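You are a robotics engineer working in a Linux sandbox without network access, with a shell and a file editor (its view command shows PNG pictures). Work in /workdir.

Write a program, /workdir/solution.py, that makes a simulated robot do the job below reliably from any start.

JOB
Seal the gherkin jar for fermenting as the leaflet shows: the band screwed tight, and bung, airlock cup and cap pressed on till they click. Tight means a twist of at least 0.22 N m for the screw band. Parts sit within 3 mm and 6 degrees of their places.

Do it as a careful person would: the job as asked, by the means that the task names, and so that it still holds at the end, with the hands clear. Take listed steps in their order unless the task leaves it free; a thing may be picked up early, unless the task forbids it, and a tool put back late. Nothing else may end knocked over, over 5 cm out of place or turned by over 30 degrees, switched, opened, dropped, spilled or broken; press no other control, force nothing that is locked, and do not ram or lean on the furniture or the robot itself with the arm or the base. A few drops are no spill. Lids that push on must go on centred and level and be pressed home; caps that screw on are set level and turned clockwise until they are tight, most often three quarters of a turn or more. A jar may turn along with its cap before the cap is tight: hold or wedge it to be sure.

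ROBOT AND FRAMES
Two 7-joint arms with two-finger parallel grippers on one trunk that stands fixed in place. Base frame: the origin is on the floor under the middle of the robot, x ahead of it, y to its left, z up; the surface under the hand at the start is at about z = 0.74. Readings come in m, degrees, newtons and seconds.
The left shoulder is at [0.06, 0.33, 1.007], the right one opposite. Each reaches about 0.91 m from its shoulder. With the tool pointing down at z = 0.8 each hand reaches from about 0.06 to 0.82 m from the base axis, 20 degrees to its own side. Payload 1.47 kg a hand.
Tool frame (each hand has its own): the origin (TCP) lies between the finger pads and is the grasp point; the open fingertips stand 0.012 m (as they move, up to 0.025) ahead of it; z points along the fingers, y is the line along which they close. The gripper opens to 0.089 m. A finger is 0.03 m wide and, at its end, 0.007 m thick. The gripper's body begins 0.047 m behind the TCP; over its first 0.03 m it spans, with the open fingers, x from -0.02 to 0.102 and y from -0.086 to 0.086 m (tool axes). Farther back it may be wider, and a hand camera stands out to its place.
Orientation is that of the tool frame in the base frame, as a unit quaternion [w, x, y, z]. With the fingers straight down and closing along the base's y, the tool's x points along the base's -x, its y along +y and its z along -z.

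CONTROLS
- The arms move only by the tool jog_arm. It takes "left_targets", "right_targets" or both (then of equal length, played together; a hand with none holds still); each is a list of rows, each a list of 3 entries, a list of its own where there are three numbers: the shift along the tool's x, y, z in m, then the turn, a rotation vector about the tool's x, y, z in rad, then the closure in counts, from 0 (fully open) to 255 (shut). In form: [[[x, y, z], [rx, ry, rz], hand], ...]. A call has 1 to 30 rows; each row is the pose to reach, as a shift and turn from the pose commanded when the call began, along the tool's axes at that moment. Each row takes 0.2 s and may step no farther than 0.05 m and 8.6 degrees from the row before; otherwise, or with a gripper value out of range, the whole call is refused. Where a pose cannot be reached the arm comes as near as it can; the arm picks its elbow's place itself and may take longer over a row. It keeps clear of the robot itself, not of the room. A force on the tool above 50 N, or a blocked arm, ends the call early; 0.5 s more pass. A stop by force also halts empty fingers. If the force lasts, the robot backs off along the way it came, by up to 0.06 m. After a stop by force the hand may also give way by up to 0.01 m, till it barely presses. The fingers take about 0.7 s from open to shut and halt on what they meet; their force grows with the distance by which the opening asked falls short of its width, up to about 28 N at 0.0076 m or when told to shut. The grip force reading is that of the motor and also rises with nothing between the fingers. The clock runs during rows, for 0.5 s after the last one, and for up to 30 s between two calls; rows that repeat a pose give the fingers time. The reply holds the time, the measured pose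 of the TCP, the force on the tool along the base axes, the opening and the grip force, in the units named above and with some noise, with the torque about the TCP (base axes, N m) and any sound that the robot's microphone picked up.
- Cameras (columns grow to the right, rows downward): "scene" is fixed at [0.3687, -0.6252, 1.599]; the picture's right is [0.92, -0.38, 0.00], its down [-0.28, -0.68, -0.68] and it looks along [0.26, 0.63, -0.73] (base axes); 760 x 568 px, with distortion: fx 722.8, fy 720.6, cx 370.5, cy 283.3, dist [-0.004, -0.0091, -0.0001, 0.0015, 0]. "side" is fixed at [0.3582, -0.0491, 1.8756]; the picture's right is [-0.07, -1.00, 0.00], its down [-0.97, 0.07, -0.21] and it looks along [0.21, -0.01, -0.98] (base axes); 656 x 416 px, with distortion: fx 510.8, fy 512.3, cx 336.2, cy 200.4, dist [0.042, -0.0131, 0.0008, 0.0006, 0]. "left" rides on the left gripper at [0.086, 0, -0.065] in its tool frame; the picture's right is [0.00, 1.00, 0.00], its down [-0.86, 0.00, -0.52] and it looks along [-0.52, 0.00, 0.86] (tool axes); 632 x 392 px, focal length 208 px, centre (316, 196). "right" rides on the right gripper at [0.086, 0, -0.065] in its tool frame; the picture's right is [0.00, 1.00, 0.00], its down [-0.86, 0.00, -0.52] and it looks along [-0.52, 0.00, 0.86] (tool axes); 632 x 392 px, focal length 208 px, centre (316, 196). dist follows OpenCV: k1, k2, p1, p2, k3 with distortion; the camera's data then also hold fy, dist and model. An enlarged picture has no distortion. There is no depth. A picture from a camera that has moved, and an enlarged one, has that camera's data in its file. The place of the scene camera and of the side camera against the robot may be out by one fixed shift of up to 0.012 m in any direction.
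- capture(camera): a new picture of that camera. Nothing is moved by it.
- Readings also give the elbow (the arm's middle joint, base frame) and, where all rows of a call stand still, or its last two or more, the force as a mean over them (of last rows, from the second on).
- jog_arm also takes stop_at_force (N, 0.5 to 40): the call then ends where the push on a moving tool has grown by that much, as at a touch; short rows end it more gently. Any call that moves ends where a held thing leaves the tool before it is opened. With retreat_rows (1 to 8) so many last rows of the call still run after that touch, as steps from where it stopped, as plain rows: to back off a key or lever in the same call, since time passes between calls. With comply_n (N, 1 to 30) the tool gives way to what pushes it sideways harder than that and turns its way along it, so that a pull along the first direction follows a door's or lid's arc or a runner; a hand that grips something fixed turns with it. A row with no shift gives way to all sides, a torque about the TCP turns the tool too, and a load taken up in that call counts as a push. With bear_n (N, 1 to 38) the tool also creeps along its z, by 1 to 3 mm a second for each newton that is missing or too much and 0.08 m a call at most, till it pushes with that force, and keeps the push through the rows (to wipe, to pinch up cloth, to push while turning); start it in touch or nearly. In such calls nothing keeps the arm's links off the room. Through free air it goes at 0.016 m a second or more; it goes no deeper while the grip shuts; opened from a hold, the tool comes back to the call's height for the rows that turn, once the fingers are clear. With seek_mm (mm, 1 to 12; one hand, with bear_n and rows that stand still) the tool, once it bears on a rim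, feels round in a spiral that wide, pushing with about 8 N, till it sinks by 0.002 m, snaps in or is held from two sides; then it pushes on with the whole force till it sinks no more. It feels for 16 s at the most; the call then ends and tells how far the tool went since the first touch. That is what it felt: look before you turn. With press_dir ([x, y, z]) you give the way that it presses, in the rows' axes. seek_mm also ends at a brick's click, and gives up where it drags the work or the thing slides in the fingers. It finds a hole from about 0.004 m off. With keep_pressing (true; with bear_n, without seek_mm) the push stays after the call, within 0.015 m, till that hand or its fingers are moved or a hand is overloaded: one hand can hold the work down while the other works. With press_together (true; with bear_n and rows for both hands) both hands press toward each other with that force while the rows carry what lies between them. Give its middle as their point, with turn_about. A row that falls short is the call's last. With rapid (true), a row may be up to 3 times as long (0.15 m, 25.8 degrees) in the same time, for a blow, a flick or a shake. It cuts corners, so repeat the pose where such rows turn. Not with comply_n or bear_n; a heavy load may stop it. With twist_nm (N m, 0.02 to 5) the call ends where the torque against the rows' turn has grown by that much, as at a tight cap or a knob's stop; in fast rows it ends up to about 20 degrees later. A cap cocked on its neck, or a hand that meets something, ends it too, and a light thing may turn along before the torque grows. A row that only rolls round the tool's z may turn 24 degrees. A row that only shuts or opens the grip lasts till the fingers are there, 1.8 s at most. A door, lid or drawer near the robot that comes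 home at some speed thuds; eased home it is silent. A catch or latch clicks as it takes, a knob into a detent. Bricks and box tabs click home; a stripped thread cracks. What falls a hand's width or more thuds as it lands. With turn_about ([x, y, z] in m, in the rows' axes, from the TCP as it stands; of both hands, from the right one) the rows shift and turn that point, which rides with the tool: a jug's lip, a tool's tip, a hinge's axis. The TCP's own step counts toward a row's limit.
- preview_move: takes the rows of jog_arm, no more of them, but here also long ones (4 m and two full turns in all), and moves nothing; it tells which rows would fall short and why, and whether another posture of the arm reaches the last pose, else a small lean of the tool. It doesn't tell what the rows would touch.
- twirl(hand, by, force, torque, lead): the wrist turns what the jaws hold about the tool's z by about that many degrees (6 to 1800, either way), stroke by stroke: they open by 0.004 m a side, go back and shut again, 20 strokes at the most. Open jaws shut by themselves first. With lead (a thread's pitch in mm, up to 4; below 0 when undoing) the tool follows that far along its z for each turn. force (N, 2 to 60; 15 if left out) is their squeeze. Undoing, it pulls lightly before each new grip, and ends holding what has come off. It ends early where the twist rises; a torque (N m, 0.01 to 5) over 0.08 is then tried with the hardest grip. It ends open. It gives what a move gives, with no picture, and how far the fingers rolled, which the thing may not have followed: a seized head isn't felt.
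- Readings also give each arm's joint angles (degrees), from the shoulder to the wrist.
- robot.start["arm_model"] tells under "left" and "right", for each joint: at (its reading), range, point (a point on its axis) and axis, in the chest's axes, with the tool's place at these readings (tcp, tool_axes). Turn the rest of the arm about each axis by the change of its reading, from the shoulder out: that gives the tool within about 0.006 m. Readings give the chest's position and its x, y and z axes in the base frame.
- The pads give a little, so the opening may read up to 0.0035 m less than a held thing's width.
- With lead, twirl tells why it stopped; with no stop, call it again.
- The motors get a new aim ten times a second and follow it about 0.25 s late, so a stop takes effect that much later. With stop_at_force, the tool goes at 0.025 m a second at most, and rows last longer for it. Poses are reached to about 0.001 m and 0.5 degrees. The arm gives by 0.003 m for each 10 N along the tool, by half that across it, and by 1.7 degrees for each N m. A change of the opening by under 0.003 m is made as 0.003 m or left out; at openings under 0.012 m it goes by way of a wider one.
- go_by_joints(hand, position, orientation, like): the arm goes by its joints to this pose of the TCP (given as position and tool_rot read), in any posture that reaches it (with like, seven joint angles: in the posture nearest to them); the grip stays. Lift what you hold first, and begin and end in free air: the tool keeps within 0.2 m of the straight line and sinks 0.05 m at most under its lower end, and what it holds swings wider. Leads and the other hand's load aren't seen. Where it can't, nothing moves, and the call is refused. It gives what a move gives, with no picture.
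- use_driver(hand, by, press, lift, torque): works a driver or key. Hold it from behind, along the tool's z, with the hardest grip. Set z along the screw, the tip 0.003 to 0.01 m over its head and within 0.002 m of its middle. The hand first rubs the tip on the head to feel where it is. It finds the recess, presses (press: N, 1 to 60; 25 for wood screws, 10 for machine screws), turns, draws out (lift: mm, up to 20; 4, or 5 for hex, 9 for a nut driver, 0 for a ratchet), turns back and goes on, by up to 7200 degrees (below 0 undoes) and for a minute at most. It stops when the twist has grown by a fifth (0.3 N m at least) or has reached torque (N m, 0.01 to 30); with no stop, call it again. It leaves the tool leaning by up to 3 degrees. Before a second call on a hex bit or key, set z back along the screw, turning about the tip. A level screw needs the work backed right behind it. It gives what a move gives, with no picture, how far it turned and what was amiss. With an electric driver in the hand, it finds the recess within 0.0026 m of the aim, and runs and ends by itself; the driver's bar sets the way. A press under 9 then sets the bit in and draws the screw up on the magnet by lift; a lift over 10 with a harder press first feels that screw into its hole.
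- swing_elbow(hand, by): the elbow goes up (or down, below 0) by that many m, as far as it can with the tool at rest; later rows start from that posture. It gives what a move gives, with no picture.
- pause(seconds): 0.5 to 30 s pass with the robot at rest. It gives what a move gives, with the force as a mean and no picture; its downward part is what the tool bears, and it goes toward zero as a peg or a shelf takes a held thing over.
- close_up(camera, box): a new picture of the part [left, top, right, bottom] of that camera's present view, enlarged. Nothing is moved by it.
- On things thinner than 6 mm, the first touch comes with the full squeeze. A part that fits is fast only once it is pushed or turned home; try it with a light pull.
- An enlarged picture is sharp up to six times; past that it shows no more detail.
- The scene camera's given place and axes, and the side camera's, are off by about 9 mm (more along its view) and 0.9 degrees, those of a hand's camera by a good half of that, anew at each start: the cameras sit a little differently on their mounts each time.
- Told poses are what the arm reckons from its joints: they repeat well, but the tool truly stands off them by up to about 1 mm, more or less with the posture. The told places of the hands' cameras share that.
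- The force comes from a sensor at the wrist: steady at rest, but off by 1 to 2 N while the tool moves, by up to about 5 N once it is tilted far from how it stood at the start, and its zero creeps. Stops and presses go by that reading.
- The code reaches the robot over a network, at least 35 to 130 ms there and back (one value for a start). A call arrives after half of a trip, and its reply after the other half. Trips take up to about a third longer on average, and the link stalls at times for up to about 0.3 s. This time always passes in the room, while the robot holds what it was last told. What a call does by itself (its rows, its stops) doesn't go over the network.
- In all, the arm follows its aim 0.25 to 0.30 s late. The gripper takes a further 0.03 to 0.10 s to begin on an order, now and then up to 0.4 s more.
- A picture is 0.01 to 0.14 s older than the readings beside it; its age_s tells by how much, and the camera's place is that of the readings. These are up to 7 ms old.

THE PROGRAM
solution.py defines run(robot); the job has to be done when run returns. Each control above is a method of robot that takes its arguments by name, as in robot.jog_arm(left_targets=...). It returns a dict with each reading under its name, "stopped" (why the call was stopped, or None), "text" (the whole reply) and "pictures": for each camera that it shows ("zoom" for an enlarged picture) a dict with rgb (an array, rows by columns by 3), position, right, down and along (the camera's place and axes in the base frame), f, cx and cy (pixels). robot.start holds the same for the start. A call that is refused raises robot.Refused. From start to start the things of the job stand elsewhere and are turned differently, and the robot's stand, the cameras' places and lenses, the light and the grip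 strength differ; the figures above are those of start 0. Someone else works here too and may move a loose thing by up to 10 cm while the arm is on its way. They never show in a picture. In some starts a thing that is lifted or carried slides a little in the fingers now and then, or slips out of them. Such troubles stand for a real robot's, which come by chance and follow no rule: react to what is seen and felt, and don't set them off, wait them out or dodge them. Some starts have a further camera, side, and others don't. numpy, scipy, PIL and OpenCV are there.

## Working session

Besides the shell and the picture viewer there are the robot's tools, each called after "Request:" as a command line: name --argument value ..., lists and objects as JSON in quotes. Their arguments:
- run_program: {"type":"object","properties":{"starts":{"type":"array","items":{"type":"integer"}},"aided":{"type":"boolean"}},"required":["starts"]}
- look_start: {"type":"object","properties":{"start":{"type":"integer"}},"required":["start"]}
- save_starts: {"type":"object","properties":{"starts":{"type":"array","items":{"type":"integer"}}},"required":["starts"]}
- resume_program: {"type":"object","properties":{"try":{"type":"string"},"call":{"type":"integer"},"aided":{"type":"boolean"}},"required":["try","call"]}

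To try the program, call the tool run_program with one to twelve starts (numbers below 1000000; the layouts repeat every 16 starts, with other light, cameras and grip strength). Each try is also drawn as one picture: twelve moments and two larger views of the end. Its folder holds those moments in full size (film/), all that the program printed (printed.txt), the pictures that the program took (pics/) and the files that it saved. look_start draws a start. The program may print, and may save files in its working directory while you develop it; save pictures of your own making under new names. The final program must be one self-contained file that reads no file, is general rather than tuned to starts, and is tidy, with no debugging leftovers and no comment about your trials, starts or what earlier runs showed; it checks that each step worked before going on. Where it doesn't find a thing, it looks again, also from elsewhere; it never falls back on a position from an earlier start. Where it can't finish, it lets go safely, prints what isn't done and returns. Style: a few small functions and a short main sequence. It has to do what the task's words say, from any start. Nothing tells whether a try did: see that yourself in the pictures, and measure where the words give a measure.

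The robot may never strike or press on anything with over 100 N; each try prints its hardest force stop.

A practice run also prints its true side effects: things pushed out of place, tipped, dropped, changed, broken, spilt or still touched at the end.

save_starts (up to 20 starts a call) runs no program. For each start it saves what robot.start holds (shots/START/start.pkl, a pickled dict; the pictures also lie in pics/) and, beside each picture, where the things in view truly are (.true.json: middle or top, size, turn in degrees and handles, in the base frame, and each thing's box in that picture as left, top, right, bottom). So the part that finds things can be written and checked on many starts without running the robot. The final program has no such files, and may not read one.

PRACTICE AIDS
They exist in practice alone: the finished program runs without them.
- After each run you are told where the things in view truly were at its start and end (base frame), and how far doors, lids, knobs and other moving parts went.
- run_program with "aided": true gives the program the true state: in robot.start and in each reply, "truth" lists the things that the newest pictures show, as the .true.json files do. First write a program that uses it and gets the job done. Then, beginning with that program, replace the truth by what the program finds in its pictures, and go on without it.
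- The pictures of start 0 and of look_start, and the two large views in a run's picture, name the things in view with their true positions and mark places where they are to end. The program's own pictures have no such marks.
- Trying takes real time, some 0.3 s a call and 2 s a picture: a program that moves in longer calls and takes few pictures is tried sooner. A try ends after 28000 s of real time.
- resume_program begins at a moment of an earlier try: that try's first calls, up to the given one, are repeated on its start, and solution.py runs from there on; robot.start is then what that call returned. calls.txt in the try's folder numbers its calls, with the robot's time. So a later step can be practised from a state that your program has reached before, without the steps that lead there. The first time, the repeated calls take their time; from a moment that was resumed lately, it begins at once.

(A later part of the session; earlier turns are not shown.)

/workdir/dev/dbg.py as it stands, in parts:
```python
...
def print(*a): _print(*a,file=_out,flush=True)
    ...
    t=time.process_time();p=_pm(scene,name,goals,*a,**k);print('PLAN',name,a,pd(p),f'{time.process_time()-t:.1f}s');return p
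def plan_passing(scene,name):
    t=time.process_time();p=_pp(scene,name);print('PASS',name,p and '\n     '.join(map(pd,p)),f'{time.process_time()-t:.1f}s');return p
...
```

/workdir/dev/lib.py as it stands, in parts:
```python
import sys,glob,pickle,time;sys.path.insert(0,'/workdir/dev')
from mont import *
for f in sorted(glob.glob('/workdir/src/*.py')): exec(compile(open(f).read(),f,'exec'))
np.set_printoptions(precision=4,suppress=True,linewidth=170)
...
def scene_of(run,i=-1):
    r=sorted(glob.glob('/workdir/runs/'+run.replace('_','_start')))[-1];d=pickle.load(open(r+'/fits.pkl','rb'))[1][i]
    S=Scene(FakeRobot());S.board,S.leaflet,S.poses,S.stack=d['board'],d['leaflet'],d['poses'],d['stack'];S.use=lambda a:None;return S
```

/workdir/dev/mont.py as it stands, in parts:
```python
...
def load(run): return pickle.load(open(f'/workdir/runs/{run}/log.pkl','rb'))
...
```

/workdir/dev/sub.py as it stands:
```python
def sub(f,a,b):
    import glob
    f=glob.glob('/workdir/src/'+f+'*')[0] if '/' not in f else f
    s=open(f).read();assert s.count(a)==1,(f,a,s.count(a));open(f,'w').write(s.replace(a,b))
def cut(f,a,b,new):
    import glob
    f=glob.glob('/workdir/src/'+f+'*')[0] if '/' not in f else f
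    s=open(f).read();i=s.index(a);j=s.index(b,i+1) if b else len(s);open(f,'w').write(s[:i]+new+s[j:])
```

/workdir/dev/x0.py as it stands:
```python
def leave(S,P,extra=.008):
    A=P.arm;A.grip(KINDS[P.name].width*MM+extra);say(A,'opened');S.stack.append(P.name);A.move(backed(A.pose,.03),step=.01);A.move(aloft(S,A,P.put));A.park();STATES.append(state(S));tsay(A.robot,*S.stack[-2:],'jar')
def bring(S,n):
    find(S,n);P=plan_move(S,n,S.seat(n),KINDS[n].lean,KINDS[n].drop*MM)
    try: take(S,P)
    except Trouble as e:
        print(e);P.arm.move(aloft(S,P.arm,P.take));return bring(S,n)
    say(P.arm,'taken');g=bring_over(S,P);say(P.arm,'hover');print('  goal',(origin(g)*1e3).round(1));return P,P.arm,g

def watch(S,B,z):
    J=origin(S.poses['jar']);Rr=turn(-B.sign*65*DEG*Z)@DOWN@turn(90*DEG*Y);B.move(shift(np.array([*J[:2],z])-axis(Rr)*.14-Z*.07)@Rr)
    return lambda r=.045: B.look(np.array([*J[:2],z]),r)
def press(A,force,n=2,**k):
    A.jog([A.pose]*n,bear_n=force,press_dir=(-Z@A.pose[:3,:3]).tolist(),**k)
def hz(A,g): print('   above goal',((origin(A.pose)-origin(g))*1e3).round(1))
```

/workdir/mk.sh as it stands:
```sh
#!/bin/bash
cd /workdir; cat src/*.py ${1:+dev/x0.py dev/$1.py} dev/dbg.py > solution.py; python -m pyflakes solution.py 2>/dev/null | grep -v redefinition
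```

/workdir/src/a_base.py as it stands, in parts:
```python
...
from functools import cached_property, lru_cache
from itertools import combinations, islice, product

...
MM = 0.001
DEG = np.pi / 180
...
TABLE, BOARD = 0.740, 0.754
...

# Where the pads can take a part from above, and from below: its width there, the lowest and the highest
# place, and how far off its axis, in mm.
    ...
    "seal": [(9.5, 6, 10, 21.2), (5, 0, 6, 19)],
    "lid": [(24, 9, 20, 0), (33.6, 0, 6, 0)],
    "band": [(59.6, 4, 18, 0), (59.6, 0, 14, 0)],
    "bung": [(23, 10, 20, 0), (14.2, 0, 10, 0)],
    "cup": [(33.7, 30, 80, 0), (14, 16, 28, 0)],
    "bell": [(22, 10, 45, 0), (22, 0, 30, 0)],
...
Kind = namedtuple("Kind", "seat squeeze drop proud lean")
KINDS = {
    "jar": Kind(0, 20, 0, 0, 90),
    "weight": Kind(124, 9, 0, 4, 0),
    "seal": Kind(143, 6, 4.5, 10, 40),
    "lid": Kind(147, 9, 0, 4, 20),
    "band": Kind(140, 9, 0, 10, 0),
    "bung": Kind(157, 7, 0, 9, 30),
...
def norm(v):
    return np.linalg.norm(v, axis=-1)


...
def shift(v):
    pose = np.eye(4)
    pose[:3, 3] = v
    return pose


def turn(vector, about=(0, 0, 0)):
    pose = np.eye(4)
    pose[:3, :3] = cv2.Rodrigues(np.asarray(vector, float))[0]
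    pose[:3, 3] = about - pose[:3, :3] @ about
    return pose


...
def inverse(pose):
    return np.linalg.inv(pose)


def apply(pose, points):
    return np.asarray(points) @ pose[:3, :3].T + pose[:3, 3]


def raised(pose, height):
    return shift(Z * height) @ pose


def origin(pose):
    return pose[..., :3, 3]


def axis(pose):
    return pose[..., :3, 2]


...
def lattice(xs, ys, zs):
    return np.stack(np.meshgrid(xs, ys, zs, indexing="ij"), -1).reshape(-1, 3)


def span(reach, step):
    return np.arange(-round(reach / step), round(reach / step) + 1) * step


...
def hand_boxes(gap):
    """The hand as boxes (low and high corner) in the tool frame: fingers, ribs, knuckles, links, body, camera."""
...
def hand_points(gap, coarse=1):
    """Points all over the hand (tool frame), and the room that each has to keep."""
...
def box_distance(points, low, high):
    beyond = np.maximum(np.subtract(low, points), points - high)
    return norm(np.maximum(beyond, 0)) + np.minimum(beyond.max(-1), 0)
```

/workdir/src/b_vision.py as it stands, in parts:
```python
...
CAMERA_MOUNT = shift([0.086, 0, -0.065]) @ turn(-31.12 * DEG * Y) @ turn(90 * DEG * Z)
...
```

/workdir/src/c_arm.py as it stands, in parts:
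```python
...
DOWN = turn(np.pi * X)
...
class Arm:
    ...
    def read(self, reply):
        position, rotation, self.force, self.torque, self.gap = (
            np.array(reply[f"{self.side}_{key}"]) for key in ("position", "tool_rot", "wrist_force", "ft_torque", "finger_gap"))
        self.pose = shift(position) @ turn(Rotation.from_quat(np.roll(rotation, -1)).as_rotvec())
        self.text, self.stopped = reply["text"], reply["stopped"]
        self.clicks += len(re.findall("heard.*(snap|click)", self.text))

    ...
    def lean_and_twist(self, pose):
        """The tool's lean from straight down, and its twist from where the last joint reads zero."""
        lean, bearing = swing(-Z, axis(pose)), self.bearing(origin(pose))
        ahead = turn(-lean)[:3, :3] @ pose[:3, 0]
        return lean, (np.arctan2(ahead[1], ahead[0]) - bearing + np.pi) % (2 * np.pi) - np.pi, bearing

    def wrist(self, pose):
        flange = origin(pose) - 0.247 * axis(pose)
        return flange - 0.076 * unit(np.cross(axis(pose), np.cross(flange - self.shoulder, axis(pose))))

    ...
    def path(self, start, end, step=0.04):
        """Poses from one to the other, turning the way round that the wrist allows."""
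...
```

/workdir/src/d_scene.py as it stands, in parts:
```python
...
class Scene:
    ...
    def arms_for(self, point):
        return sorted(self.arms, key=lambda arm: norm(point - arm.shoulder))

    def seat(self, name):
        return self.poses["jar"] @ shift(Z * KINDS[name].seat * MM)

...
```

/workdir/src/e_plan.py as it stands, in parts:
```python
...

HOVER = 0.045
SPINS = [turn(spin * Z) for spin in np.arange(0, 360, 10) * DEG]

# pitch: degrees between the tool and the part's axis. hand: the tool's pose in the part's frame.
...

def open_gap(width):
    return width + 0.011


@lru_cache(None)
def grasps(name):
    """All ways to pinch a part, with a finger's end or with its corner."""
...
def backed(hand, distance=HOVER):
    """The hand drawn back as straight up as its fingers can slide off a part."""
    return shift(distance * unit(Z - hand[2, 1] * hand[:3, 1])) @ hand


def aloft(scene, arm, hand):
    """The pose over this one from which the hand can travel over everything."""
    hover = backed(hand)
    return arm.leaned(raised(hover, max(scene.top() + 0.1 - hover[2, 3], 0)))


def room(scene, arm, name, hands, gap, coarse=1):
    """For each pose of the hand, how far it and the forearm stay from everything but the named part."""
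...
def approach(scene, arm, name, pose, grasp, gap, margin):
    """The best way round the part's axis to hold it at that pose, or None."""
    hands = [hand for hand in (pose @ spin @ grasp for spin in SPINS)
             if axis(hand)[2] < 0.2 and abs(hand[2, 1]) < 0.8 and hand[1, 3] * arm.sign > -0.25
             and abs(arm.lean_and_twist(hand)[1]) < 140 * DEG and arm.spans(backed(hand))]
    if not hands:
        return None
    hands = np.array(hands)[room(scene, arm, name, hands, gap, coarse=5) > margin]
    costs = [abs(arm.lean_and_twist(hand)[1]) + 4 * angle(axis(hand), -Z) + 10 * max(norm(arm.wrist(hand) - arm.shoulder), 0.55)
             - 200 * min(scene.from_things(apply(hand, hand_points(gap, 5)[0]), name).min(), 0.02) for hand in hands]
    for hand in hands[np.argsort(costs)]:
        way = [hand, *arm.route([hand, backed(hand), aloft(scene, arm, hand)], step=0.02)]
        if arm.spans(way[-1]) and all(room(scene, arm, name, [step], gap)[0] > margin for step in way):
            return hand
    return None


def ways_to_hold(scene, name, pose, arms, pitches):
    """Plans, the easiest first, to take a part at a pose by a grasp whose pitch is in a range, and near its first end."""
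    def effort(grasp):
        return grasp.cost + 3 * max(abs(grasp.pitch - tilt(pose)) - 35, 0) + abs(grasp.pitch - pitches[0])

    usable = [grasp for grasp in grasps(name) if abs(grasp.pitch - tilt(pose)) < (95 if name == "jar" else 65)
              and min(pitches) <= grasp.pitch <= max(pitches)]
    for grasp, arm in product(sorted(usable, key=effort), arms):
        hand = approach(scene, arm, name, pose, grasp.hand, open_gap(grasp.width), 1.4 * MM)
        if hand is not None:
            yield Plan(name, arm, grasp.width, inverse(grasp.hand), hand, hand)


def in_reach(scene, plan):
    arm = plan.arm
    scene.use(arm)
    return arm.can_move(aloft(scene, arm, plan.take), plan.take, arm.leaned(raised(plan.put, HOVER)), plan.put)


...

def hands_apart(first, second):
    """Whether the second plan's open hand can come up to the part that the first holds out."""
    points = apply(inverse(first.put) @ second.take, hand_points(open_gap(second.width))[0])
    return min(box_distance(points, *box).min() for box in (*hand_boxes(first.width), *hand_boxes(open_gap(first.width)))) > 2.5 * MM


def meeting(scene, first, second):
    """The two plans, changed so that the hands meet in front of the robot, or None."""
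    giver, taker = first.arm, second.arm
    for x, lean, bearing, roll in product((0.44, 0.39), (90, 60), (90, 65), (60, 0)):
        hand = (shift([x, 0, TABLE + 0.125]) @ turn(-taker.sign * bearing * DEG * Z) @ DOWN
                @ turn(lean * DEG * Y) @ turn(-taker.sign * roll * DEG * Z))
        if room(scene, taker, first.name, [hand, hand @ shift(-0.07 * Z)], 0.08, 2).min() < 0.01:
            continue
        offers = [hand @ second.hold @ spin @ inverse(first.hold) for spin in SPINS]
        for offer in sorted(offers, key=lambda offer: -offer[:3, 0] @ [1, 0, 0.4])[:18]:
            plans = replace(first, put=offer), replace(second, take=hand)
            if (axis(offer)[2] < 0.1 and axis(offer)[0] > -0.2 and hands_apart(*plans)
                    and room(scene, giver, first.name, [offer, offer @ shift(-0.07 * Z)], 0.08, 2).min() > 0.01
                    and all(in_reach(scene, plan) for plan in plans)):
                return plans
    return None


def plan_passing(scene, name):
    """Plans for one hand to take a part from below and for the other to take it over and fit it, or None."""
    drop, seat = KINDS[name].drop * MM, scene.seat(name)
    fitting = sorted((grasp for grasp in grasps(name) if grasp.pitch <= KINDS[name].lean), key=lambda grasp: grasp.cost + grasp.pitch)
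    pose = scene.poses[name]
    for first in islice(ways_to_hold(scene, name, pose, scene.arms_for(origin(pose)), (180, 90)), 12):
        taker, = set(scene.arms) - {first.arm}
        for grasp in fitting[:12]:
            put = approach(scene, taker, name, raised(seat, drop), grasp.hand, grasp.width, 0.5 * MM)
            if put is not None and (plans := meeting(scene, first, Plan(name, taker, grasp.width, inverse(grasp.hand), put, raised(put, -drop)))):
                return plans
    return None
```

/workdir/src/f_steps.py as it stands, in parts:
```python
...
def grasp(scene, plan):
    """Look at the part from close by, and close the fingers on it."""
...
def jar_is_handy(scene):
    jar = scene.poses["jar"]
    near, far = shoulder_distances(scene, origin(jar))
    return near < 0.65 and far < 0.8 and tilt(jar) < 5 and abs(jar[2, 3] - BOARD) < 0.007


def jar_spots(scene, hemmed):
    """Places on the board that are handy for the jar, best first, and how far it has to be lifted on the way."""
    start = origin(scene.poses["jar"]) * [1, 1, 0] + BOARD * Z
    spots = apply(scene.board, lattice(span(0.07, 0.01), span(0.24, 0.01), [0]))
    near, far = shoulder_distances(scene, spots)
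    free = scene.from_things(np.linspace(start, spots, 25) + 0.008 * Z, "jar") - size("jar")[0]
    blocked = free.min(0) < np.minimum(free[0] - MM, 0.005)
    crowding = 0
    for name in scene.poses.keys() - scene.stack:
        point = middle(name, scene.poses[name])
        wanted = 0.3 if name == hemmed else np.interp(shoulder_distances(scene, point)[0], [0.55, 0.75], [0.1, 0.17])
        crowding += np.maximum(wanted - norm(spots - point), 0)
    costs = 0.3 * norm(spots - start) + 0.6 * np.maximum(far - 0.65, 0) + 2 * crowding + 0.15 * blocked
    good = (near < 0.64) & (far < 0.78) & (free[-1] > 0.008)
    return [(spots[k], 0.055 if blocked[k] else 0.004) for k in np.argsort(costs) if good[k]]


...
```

View /workdir/pics/m.png

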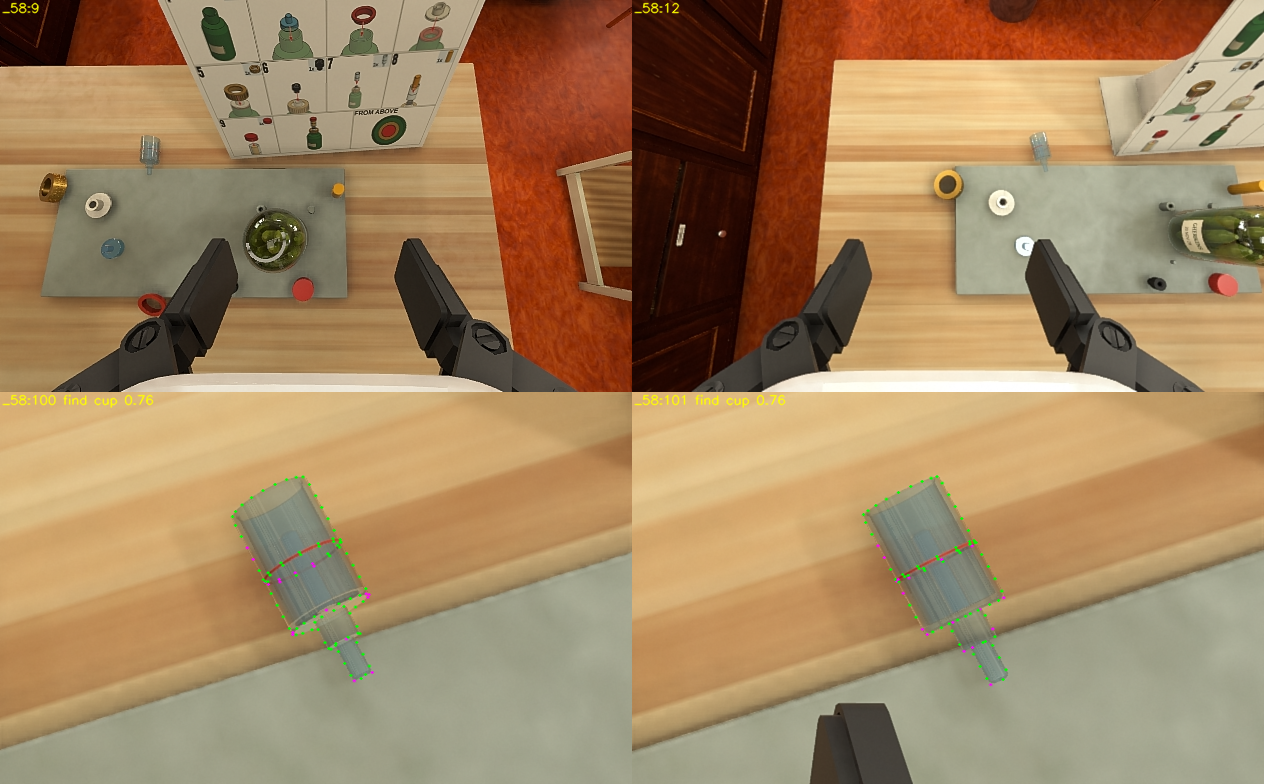

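```bash
cd /workdir && python - <<'E'
import sys;sys.path.insert(0,'/workdir/dev')
from sub import *
sub('a_','[(33.7, 30, 80, 0), (14, 16, 28, 0)]','[(33.7, 30, 80, 0), (33.7, 29, 70, 0), (14, 16, 28, 0)]')
sub('a_','Where the pads can take a part from above, and from below:','Where the pads can take a part, first from above, then from below:')
sub('a_','Kind(124, 9, 0, 4, 0)','Kind(124, 9, 0, 4, 10)')
sub('a_','Kind(140, 9, 0, 10, 0)','Kind(140, 9, 0, 10, 30)')
sub('a_','Kind(147, 9, 0, 4, 20)','Kind(147, 9, 0, 4, 30)')
sub('f_','near < 0.65 and far < 0.8 and','near < 0.652 and far < 0.85 and')
sub('f_','lattice(span(0.07, 0.01), span(0.24, 0.01), [0])','lattice(span(0.075, 0.005), span(0.24, 0.005), [0])')
sub('f_','0.6 * np.maximum(far - 0.65, 0)','np.maximum(far - 0.65, 0)')
sub('f_','(near < 0.64) & (far < 0.78)','(near < 0.642) & (far < 0.83)')
sub('f_','[:24:4]','[:60:10]')
cut('e_','def plan_passing(',None,'''def plan_passing(scene, name):
    """Plans for one hand to take a part from below and for the other to take it over and fit it, or None."""
    kind, pose = KINDS[name], scene.poses[name]
    for giver, taker in permutations(scene.arms_for(origin(pose))):
        fittings = ways_to_hold(scene, name, raised(scene.seat(name), (kind.drop + 1) * MM), [taker], (0, kind.lean), 0)
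        seconds = list(islice(fittings, 12))
        for first in islice(ways_to_hold(scene, name, pose, [giver], (180, 90)), 20 * bool(seconds)):
            for second in seconds:
                if plans := meeting(scene, first, second):
                    return plans
    return None


''')
sub('e_','def ways_to_hold(scene, name, pose, arms, pitches):','def ways_to_hold(scene, name, pose, arms, pitches, spare=SPARE):')
sub('e_','grasp.hand, open_gap(grasp.width), 1.4 * MM)','grasp.hand, grasp.width + spare, 1.4 * MM)')
sub('e_','''def open_gap(width):
    return width + 0.011


''','')
sub('e_','HOVER = 0.045\n','HOVER = 0.045\nSPARE = 0.011  # how much wider than a part the jaws open for it\n')
sub('a_','islice, product','islice, permutations, product')
import re,glob
for f in glob.glob('/workdir/src/*.py'):
    s=open(f).read();open(f,'w').write(re.sub(r'open_gap\(([\w.]+)\)',r'\1 + SPARE',s))
cut('e_','def hands_apart(','def plan_passing(','''def meeting(scene, first, second):
    """The two plans, changed so that the hands meet in front of the robot, or None."""
    giver, taker, back = first.arm, second.arm, shift(-0.07 * Z)
    points, boxes = hand_points(second.width + SPARE)[0], [*hand_boxes(first.width), *hand_boxes(first.width + SPARE)]
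    pairings = [pairing for pairing in (second.hold @ spin @ inverse(first.hold) for spin in SPINS)
                if all(box_distance(apply(inverse(pairing), points), *box).min() > 2.5 * MM for box in boxes)]
    for x, lean, bearing, roll in product((0.44, 0.39), (90, 60), (90, 65), (60, 0)) if pairings else ():
        hand = (shift([x, 0, TABLE + 0.125]) @ turn(-taker.sign * bearing * DEG * Z) @ DOWN
                @ turn(lean * DEG * Y) @ turn(-taker.sign * roll * DEG * Z))
        offers = [offer for offer in hand @ pairings if axis(offer)[2] < 0.1 and axis(offer)[0] > -0.2 and offer[0, 0] > -0.1]
        for offer in sorted(offers, key=lambda offer: -offer[:3, 0] @ [1, 0, 0.4]):
            plans = replace(first, put=offer), replace(second, take=hand)
            rooms = [room(scene, arm, first.name, [pose, pose @ back], 0.08, 2) for arm, pose in ((giver, offer), (taker, hand))]
            if np.min(rooms) > 0.01 and all(in_reach(scene, plan) for plan in plans):
                return plans
    return None


''')
E
./mk.sh; time python dev/b2.py
```

```text
48 9s jar l0w57:1/-3>0/-3 7cm 0.004; cup l80w34:22/-44>80/-3
49 5s jar r0w57:0/-1>0/3 9cm 0.004; cup r70w34:22/-56>70/4
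50 8s jar l0w57:0/-4>0/-2 15cm 0.004; cup r80w34:22/123>80/-5
51 6s jar l40w57:26/3>40/-4 19cm 0.004; cup r80w34:9/53>80/4
52 6s jar l0w57:0/-4>0/1 8cm 0.004; cup l100w34:14/20>100/1
53 5s jar r0w57:1/-4>0/4 4cm 0.004; cup l60w34:30/-112>60/-4
54 7s jar l0w57:2/-4>0/-1 8cm 0.004; cup r70w34:22/-95>70/-5
55 7s jar l0w57:0/-5>0/-5 4cm 0.004; weight r0w14:1/2>0/1 + l0w14:0/-12>0/-5; lid jar l0w57:0/-5>0/0 17cm 0.004 + stay + FAIL; cup r60w34:30/111>60/3; bell PASS r180w22:0/2>90/-15 l0w22:90/11>0/0
56 5s jar l10w57:10/5>10/1 22cm 0.004; cup l100w34:22/15>100/1; bell PASS r180w22:0/-4>90/-15 l0w22:90/11>0/1
58 14s jar r0w57:0/-1>0/4 17cm 0.055; weight l0w14:1/-2>0/-2 + r0w14:0/-2>0/4; cup jar r0w57:0/4>0/-2 5cm 0.004 + stay + FAIL
59 5s jar l0w57:0/-2>0/3 10cm 0.004; cup r70w34:22/-103>70/0; bell PASS r120w22:31/86>48/39 l20w22:90/11>20/3
60 4s jar r0w57:0/3>0/-4 8cm 0.004; cup r60w34:30/-99>60/-4; bell PASS r100w22:18/99>36/23 l30w22:90/11>30/4
41 7s jar r10w57:10/3>10/-0 7cm 0.004; lid l60w24:32/11>60/-3 + r0w24:0/-3>0/-0; band l40w60:16/1>40/-3 + r0w60:0/-3>0/-0; bung PASS r180w14:0/-5>90/-16 l0w23:90/11>0/1; cup l70w34:22/-112>70/1
42 9s jar r0w57:0/-1>0/3 18cm 0.055; weight l0w14:0/-2>0/5 + r0w14:0/-4>0/3; cup l120w34:35/32>30/38 + r70w34:22/-42>70/3
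13 11s jar l0w57:0/-4>0/1 7cm 0.004; cup l90w34:20/33>90/-97
14 5s jar r0w57:0/1>0/3 5cm 0.004; cup r90w34:10/-84>90/-106
real	0m59.397s
user	1m53.497s
sys	0m0.146s
```

```bash
cd /workdir && python - <<'E'
import sys;sys.path.insert(0,'/workdir/dev')
from sub import *
sub('a_','[(24, 9, 20, 0), (33.6, 0, 6, 0)]','[(24, 9, 20, 0), (52, 5.5, 9.5, 0)]')
sub('e_','if axis(hand)[2] < 0.2 and abs','if axis(hand @ CAMERA_MOUNT)[2] < -0.3 and abs')
E
cat > /tmp/v.py <<'E'
import sys;sys.path.insert(0,'/workdir/dev')
from b2 import *
S=scene_of('027_58',-1);P=S.poses['cup'];a=S.arms[1];o={}
for g in grasps('cup'):
    H=[h for h in (P@s@g.hand for s in SPINS) if axis(h)[2]<.2 and abs(h[2,1])<.8 and abs(a.lean_and_twist(h)[1])<140*DEG]
    if H and g.pitch>100:
        r=room(S,a,'cup',H,g.width+SPARE,1);w=[(round(norm(a.wrist(backed(h))-a.shoulder),3),round(x*1e3,1),round(norm(a.wrist(aloft(S,a,h))-a.shoulder),3)) for h,x in zip(H,r) if x>0.0005]
        if w: o.setdefault((g.pitch,round(g.width*1e3)),[]).append(tuple(map(float,min(w))))
for k in o: print(k,sorted(o[k])[:3])
E
python /tmp/v.py; python - <<'E'
import pickle,numpy as np
m=pickle.load(open('/workdir/shots/0/start.pkl','rb'))['arm_model']['left'];P=np.array(m['point']);print(np.linalg.norm(P[3]-P[0]),np.linalg.norm(P[5]-P[3]))
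E
```

```text
0.29762462935718204 0.3511083308610036
```

```bash
cd /workdir && ls && wc -l src/*.py && cat mk.sh && cat src/a_base.py src/b_vision.py
```

```text
dev
mk.sh
pics
runs
shots
solution.py
src
start0
t1.py
  216 src/a_base.py
  218 src/b_vision.py
  177 src/c_arm.py
  174 src/d_scene.py
  177 src/e_plan.py
  200 src/f_steps.py
  219 src/g_fit.py
 1381 total
#!/bin/bash
cd /workdir; cat src/*.py ${1:+dev/x0.py dev/$1.py} dev/dbg.py > solution.py; python -m pyflakes solution.py 2>/dev/null | grep -v redefinition
"""Seal the gherkin jar: weight, seal, lid, band, bung, airlock cup, bell and cap, in that order.

Lengths are in metres unless a table says mm. A pose is a 4 x 4 matrix. Every part is round: its
frame has the origin in the middle of its underside and z along its axis, upward once fitted.
"""
import re
from collections import namedtuple
from contextlib import suppress
from copy import copy
from dataclasses import dataclass, replace
from functools import cached_property, lru_cache
from itertools import combinations, islice, permutations, product

import cv2
import numpy as np
from scipy import ndimage
from scipy.spatial import cKDTree
from scipy.spatial.transform import Rotation

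MM = 0.001
DEG = np.pi / 180
X, Y, Z = np.eye(3)
TABLE, BOARD = 0.740, 0.754

# Half cross-sections: (radius, height) in mm, counter-clockwise round the material.
PROFILES = {
    "jar": [(0, 0), (46, 0), (49, 4), (49, 95), (42.1, 115), (26.15, 125), (26.15, 150), (22, 150), (22, 124), (0, 124)],
    "weight": [(0, 0), (17.8, 0), (19.45, 1.9), (19.45, 9.55), (18.45, 11), (7, 11), (7, 22), (6, 23), (0, 23)],
    "seal": [(17.95, 0), (20.3, 0), (21.4, 1), (21.4, 7), (26, 7), (26, 10), (18.65, 10), (17.95, 9.15)],
    "lid": [(12, 0), (16.8, 0), (16.8, 6), (26, 6), (26, 9), (12, 9), (12, 20), (8.65, 20), (7.4, 18.8), (7.4, 6), (12, 6)],
    "band": [(27.5, 0), (29.8, 0), (29.8, 18), (19.4, 18), (19.4, 15.9), (27.5, 15.9)],
    "bung": [(4.3, 0), (6.4, 0), (7.1, 1), (7.1, 10), (11.5, 10), (11.5, 20), (5.85, 20), (4.3, 18.55)],
    "cup": [(0, 0), (4, 0), (4, 16), (7, 16), (7, 28), (16.9, 28), (16.9, 82), (14.3, 82), (14.3, 31), (0, 31)],
    "fill line": [(16.9, 52), (17.25, 52), (17.25, 53.1), (16.9, 53.1)],
    "bell": [(9.4, 0), (11, 0), (11, 44.75), (10, 46), (0, 46), (0, 43), (8.4, 43), (8.4, 1)],
    "cap": [(17.5, 0), (20.15, 0), (20.15, 12.75), (19.2, 14), (0, 14), (0, 11), (17.5, 11)],
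}

# Where the pads can take a part, first from above, then from below: its width there, the lowest and the highest
# place, and how far off its axis, in mm.
GRIPS = {
    "jar": [(57, 125, 150, 0)],
    "weight": [(14, 15, 22, 0), (38.9, 1, 10, 0)],
    "seal": [(9.5, 6, 10, 21.2), (5, 0, 6, 19)],
    "lid": [(24, 9, 20, 0), (52, 5.5, 9.5, 0)],
    "band": [(59.6, 4, 18, 0), (59.6, 0, 14, 0)],
    "bung": [(23, 10, 20, 0), (14.2, 0, 10, 0)],
    "cup": [(33.7, 30, 80, 0), (33.7, 29, 70, 0), (14, 16, 28, 0)],
    "bell": [(22, 10, 45, 0), (22, 0, 30, 0)],
    "cap": [(40.3, 0, 13, 0), (40.3, 0, 13, 0)],
}

# seat: height over the jar's foot once fitted. squeeze: how much less than its width the jaws are asked to
# open. drop: how far over its seat it is let go. proud: how far over its seat it may stand before it is
# pressed or screwed home. All in mm. lean: the most that the tool may lean while fitting it, in degrees.
Kind = namedtuple("Kind", "seat squeeze drop proud lean")
KINDS = {
    "jar": Kind(0, 20, 0, 0, 90),
    "weight": Kind(124, 9, 0, 4, 10),
    "seal": Kind(143, 6, 4.5, 10, 40),
    "lid": Kind(147, 9, 0, 4, 30),
    "band": Kind(140, 9, 0, 10, 30),
    "bung": Kind(157, 7, 0, 9, 30),
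    "cup": Kind(161, 9, 0, 10, 100),
    "bell": Kind(192, 9, 15, 4, 45),
    "cap": Kind(232, 9, 0, 8, 30),
}
PARTS = list(KINDS)[1:]
CLEAR = ("jar", "cup")


# ---------------------------------------------------------------- geometry

def norm(v):
    return np.linalg.norm(v, axis=-1)


def unit(v):
    return np.asarray(v) / (norm(v)[..., None] + 1e-12)


def angle(a, b):
    return np.arccos(np.clip(a @ b, -1, 1))


def shift(v):
    pose = np.eye(4)
    pose[:3, 3] = v
    return pose


def turn(vector, about=(0, 0, 0)):
    pose = np.eye(4)
    pose[:3, :3] = cv2.Rodrigues(np.asarray(vector, float))[0]
    pose[:3, 3] = about - pose[:3, :3] @ about
    return pose


def turn_vector(pose):
    return Rotation.from_matrix(pose[:3, :3]).as_rotvec()


def swing(a, b):
    """The shortest turn that takes direction a to direction b."""
    across = np.cross(a, b)
    return angle(a, b) * (unit(across) if norm(across) > 1e-9 else X)


def inverse(pose):
    return np.linalg.inv(pose)


def apply(pose, points):
    return np.asarray(points) @ pose[:3, :3].T + pose[:3, 3]


def raised(pose, height):
    return shift(Z * height) @ pose


def origin(pose):
    return pose[..., :3, 3]


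def axis(pose):
    return pose[..., :3, 2]


def tilt(pose):
    """Degrees between a pose's axis and straight up."""
    return angle(axis(pose), Z) / DEG


def lattice(xs, ys, zs):
    return np.stack(np.meshgrid(xs, ys, zs, indexing="ij"), -1).reshape(-1, 3)


def span(reach, step):
    return np.arange(-round(reach / step), round(reach / step) + 1) * step


# ---------------------------------------------------------------- shapes

def size(name):
    """Radius and height of a part."""
    return np.max(PROFILES[name], 0) * MM


def extent(name):
    """Radius of the ball that holds a part."""
    return np.hypot(*size(name) * [1, 0.5])


def middle(name, pose):
    return apply(pose, Z * size(name)[1] / 2)


def mouth(name, pose):
    return apply(pose, Z * size(name)[1])


def bounds(name, pose):
    """Low and high corner of the box that holds a part."""
    radius, height = size(name)
    half = abs(axis(pose)) * height / 2 + np.sqrt(np.maximum(1 - axis(pose) ** 2, 0)) * radius
    return np.array([middle(name, pose) - half, middle(name, pose) + half])


def fingertip(gap):
    """How far the fingertips stand ahead of the TCP at this opening."""
    return np.interp(gap / MM, [0, 8, 17, 37, 47, 58, 72, 81, 89], [24.8, 25.2, 25.4, 24.5, 23.4, 21.6, 18.3, 15.4, 12]) * MM


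def hand_boxes(gap):
    """The hand as boxes (low and high corner) in the tool frame: fingers, ribs, knuckles, links, body, camera."""
    g, t = gap / 2 / MM, fingertip(gap) / MM
    side = np.array([[(-15.5, g, t - 39), (15.5, g + 7.2, t)], [(-8, g + 7, t - 40), (8, g + 14, t - 11)],
                     [(-14, g + 3, t - 58), (14, g + 24, t - 39)], [(-14, g + 3, -85), (14, 47 + 0.9 * g, t - 56)]])
    mirrored = np.sort(side * [1, -1, 1], 1)
    rest = [[(-24, -50, -85), (26, 50, -46)], [(-40, -52, -165), (40, 52, -85)],
            [(-60, -19, -128), (-30, 19, -84)], [(70, -14, -102), (108, 14, -62)], [(40, -6, -140), (80, 6, -95)]]
    return np.concatenate([np.stack([side, mirrored], 1).reshape(-1, 2, 3), rest]) * MM


@lru_cache(None)
def hand_points(gap, coarse=1):
    """Points all over the hand (tool frame), and the room that each has to keep."""
    points, room = [], []
    for number, (low, high) in enumerate(hand_boxes(gap)):
        spacing, margin = (4 * MM, 0) if number < 4 else (11 * MM, 6 * MM)
        grid = lattice(*[np.linspace(a, b, int((b - a) / spacing / coarse) + 2) for a, b in zip(low, high)])
        points.extend(grid[((grid == low) | (grid == high)).any(1)])
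        room.extend([margin] * (len(points) - len(room)))
    return np.array(points), np.array(room)


@lru_cache(None)
def distance_map(name):
    """Signed distances to a part over its half cross-section, in cells of a quarter mm from 20 mm under it."""
    cells = np.zeros((760, 280), np.uint8)
    cv2.fillPoly(cells, [np.rint(np.add(PROFILES[name], [0, 20]) * 4).astype(np.int32)], 1)
    return (ndimage.distance_transform_edt(1 - cells) - ndimage.distance_transform_edt(cells)) * MM / 4


def part_distance(name, points):
    """How far points (part frame) are outside a part."""
    rows, columns = points[..., 2] * 4 / MM + 80.5, np.hypot(points[..., 0], points[..., 1]) * 4 / MM + 0.5
    row, column = np.clip(rows, 0, 759), np.minimum(columns, 279)
    return distance_map(name)[row.astype(int), column.astype(int)] + np.hypot(rows - row, columns - column) * MM / 4


def box_distance(points, low, high):
    beyond = np.maximum(np.subtract(low, points), points - high)
    return norm(np.maximum(beyond, 0)) + np.minimum(beyond.max(-1), 0)


# ---------------------------------------------------------------- fitting outlines to pictures

CAMERA_MOUNT = shift([0.086, 0, -0.065]) @ turn(-31.12 * DEG * Y) @ turn(90 * DEG * Z)
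FOCAL, FRAME = 207.7, np.array([632, 392])
DIRECTIONS = 12
SHIFTS, UPRIGHT = np.eye(6)[:3], np.eye(6)[[0, 1, 5]]


class View:
    """What a hand's camera sees from a pose of that hand. `load` lists boxes around what the hand holds."""

    def __init__(self, hand, mount, gap, load=()):
        self.hand, self.pose, self.gap, self.load = hand, hand @ mount, gap, load
        self.rgb, self.f, self.centre = None, FOCAL, FRAME / 2

    def from_hand(self):
        """The same view of what the hand holds, with the tool frame in place of the base frame."""
        view = copy(self)
        view.hand, view.pose, view.load = np.eye(4), inverse(self.hand) @ self.pose, ()
        return view

    def project(self, points):
        v = (points - origin(self.pose)) @ self.pose[:3, :3]
        return v[..., :2] / np.maximum(v[..., 2:], 0.005) * self.f + self.centre

    def scale(self, point):
        """Pixels per metre at that point."""
        return self.f / max((point - origin(self.pose)) @ axis(self.pose), 0.02)

    def shows(self, points):
        """Which points lie in the picture and not behind the hand."""
        uv = self.project(points)
        seen = np.all((uv > 2) & (uv < FRAME - 3), -1)
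        eye, local = apply(inverse(self.hand), origin(self.pose)), apply(inverse(self.hand), points)
        for low, high in (*hand_boxes(self.gap)[:10], *self.load):
            a, b = (low - eye) / (local - eye + 1e-12), (high - eye) / (local - eye + 1e-12)
            enter, leave = np.minimum(a, b).max(-1), np.maximum(a, b).min(-1)
            seen &= (enter > leave) | (enter > 1) | (leave < 0)
        return seen

    @cached_property
    def edges(self):
        """Edge points to a fraction of a pixel, their normals' angles and their strengths (0 to 1)."""
        gx, gy = (ndimage.gaussian_filter(self.rgb, (1.1, 1.1, 0), order) for order in ((0, 1, 0), (1, 0, 0)))
        a, b = (gx * gx - gy * gy).sum(2), 2 * (gx * gy).sum(2)
        power = np.sqrt(np.hypot(a, b))
        floor = max(1.5, 2.5 * np.percentile(power, 35))
        v, u = np.nonzero(power > floor)
        normal, here = np.arctan2(b[v, u], a[v, u]) / 2, power[v, u]
        du, dv = np.cos(normal), np.sin(normal)
        before, after = (ndimage.map_coordinates(power, [v + k * dv, u + k * du], order=1) for k in (-1, 1))
        ridge = (here > before) & (here > after)
        step = 0.5 * (before - after) / np.minimum(before - 2 * here + after, -1e-6)
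        return np.c_[u + step * du, v + step * dv][ridge], normal[ridge], np.minimum(here[ridge] / (2.5 * floor), 1)

    @cached_property
    def edge_tree(self):
        uv, normal, strength = self.edges
        return cKDTree(edge_keys(uv, normal, strength))

    def edge_maps(self, blur):
        """For each direction, a map that is near 1 within about `blur` pixels of such an edge."""
        uv, normal, strength = self.edges
        u, v = np.clip(np.rint(uv), 0, FRAME - 1).astype(int).T
        maps = np.zeros((DIRECTIONS, *FRAME[::-1]), np.float32)
        for k, (least, worth) in product(range(DIRECTIONS), ((0.55, 0.6), (0.99, 1))):
            chosen = (np.cos(2 * (normal - k * np.pi / DIRECTIONS)) > 0.82) & (strength > least)
            empty = np.ones(FRAME[::-1], np.uint8)
            empty[v[chosen], u[chosen]] = 0
            distance = cv2.distanceTransform(empty, cv2.DIST_L2, 3)
            maps[k] = np.maximum(maps[k], worth / (1 + (np.minimum(distance, 99) / blur) ** 2))
        return maps


def edge_keys(uv, normal, strength):
    return np.c_[uv, 4 * np.cos(2 * normal), 4 * np.sin(2 * normal), 3 * (1 - strength)]


def outline(name, eye, spacing):
    """Points and tangents of the rims and contours of a part that face the eye (part frame)."""
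    corners = np.array(PROFILES[name]) * MM
    sides = np.roll(corners, -1, 0) - corners
    normals = unit(sides)[:, ::-1] * [1, -1]
    far, bearing = np.hypot(*eye[:2]), np.arctan2(eye[1], eye[0])
    points, tangents = [], []
    for (r, z), side, normal, previous in zip(corners, sides, normals, np.roll(normals, 1, 0)):
        a = np.linspace(0, 2 * np.pi, int(2 * np.pi * r / spacing), endpoint=False)
        sight = np.c_[far * np.cos(a - bearing) - r, np.full(len(a), eye[2] - z)]
        front, back = sight @ normal > 0, sight @ previous > 0
        a = a[front != back if normal @ previous > 0.74 or name == "fill line" else front | back]
        points.append(np.c_[r * np.cos(a), r * np.sin(a), np.full(len(a), z)])
        tangents.append(np.c_[-np.sin(a), np.cos(a), 0 * a])
        grazing = (normal[0] * r - normal[1] * (eye[2] - z)) / (normal[0] * far + 1e-12)
        if abs(grazing) < 1 and normal[0] > 0:
            count = int(norm(side) * np.sqrt(1 - grazing ** 2) * far / norm(eye - Z * z) / spacing)
            steps = (np.arange(count)[:, None] + 0.5) / max(count, 1)
            for a in bearing + np.arccos(grazing) * np.array([-1, 1]):
                plane = np.array([[np.cos(a), np.sin(a), 0], Z])
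                points.append(((r, z) + steps * side) @ plane)
                tangents.append(np.tile(unit(side) @ plane, (count, 1)))
    return np.concatenate(points), np.concatenate(tangents)


def part_model(names, coarse=1):
    """A function that gives the edges that a view shows of these parts, fitted together, for a pose of the first."""
    places = {name: Z * (KINDS[name].seat - KINDS[names[0]].seat) * MM for name in names}
    if "cup" in places:
        places["fill line"] = places["cup"]

    def model(view, pose):
        eye, edges = apply(inverse(pose), origin(view.pose)), []
        for name, place in places.items():
            points, tangents = outline(name, eye - place, coarse * np.hypot(*size(name)) / (7 if name == "fill line" else 16))
            points += place
            rays = points + unit(eye - points) * np.geomspace(0.8 * MM, 2 * extent(name), 60)[:, None, None]
            seen = view.shows(apply(pose, points))
            for other in {name, *places.keys() - CLEAR}:
                seen &= part_distance(other, rays - places[other]).min(0) > -0.3 * MM
            edges.append(np.array([apply(pose, points[seen]), tangents[seen] @ pose[:3, :3].T]))
        return np.concatenate(edges, 1)
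    return model


def drawn(view, points, tangents):
    """Where edge points fall in a view, and the angles of their normals there."""
    uv = view.project(points)
    along = view.project(points + 1e-5 * tangents) - uv
    return uv, np.arctan2(along[:, 0], -along[:, 1])


def match(view, points, tangents):
    """For each point the normal, the offset along it to the nearest like edge, and how unlike that is."""
    uv, normal = drawn(view, points, tangents)
    distance, nearest = view.edge_tree.query(edge_keys(uv, normal, np.ones(len(uv))))
    normal = np.c_[np.cos(normal), np.sin(normal)]
    offset = ((view.edges[0][nearest] - uv) * normal).sum(1)
    return normal, offset, np.sqrt(np.maximum(distance ** 2 - offset ** 2, 0))


@dataclass
class Fit:
    pose: np.ndarray
    score: float  # edge points found, less a share of those looked for
    share: float  # of the edge points looked for, the share found


def refine(model, views, pose, free=np.eye(6), widths=(3, 2, 1.5, 1, 1, 0.7, 0.7)):
    """Pull a model onto the views' edges. `free` spans the allowed shifts and turns (base axes)."""
    for width in widths:
        normal_matrix, pull, found, count = np.diag([1e6] * 3 + [1e3] * 3), np.zeros(6), 0, 0
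        for view in views:
            points, tangents = model(view, pose)
            grain = max(1, 0.4 * MM * view.scale(origin(pose)))
            normal, offset, unlike = (value / grain for value in match(view, points, tangents))
            uv = view.project(points)
            slope = np.stack([((view.project(points + 1e-5 * e) - uv) * normal).sum(1) for e in (X, Y, Z)], 1) / 1e-5
            slope = np.c_[slope, np.cross(points - origin(pose), slope)]
            like = 1 / (1 + (unlike / (1.5 + width)) ** 4)
            weight = like / (1 + (offset / width) ** 2) ** 1.5
            normal_matrix += slope.T * weight @ slope
            pull += slope.T @ (weight * offset)
            found, count = found + (like / (1 + (offset / 1.3) ** 4)).sum(), count + len(points)
        step = free.T @ np.linalg.solve(free @ normal_matrix @ free.T, free @ pull)
        pose = shift(step[:3]) @ turn(step[3:], origin(pose)) @ pose
    return Fit(pose, found - 0.4 * count, found / max(count, 20))


def scan(model, views, poses, shifts, blur, keep):
    """Try each pose at each shift against the views' edges; the `keep` best poses, shifted."""
    scores = np.zeros((len(poses), len(shifts)))
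    for view in views:
        edge_maps = view.edge_maps(max(blur * view.scale(origin(poses[0])), 1.5)).ravel()
        moves = (shifts @ view.pose[:3, :3]).T.astype(np.float32)
        for pose, score in zip(poses, scores):
            points, tangents = model(view, pose)
            x, y, depth = apply(inverse(view.pose), points).T.astype(np.float32)[:, None].copy() + moves[..., None]
            u, v = (np.clip(k / depth * view.f + float(c + 0.5), 0, float(n - 1)).astype(np.int32)
                    for k, c, n in zip((x, y), view.centre, FRAME))
            layer = np.rint(drawn(view, points, tangents)[1] / np.pi * DIRECTIONS).astype(np.int32) % DIRECTIONS
            score += edge_maps[(layer * int(FRAME[1]) + v) * int(FRAME[0]) + u].sum(1) - 0.4 * len(points)
    return [shift(shifts[scores[k].argmax()]) @ poses[k] for k in np.argsort(-scores.max(1))[:keep]]


def sheet_model(length, width):
    """The model of a rectangle that lies about the origin in the x-y plane."""
    corners = np.array([[1, 1, 0], [-1, 1, 0], [-1, -1, 0], [1, -1, 0]]) * [length / 2, width / 2, 0]
    sides = np.roll(corners, -1, 0) - corners
    points = (corners + sides * np.linspace(0.02, 0.98, 20)[:, None, None]).reshape(-1, 3)
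    return lambda view, pose: (apply(pose, points), np.tile(unit(sides), (20, 1)) @ pose[:3, :3].T)


def fit_part(names, views, poses, shifts, keep=3, free=np.eye(6), blur=MM):
    starts = scan(part_model(names, 2), views, poses, shifts, blur, keep)
    return max((refine(part_model(names), views, pose, free) for pose in starts), key=lambda fit: fit.score)


def fit_near(names, views, pose, level=False):
    """Fit parts whose pose is known to a few mm; with `level`, their axis is known too."""
    step = 1.5 * MM / extent(names[0])
    tips = span(0 if level else 2 * step, step)
    poses = [turn(pose[:3, :3] @ tip, middle(names[0], pose)) @ pose for tip in lattice(tips, tips, [0])]
    shifts = lattice(span(0.006, MM), span(0.006, MM), span(0.009, MM))
    return fit_part(names, views, poses, shifts, free=SHIFTS if level else np.eye(6), blur=0.7 * MM)


def right_way_round(name, views, fit):
    """This fit of a loose part, or the one end over end if that is clearly better."""
    def merit(fit):
        # The bell's two ends have the same outline, so a visible end counts as open only on good evidence.
        underside_shows = max(unit(middle(name, fit.pose) - origin(view.pose)) @ axis(fit.pose) for view in views) > 0.4
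        return max(fit.score, 0) / (1.45 if name == "bell" and underside_shows else 1)

    if name == "jar":
        return fit
    other = fit_near([name], views, turn(np.pi * fit.pose[:3, 0], middle(name, fit.pose)) @ fit.pose)
    return other if merit(other) > 1.13 * merit(fit) else fit
```

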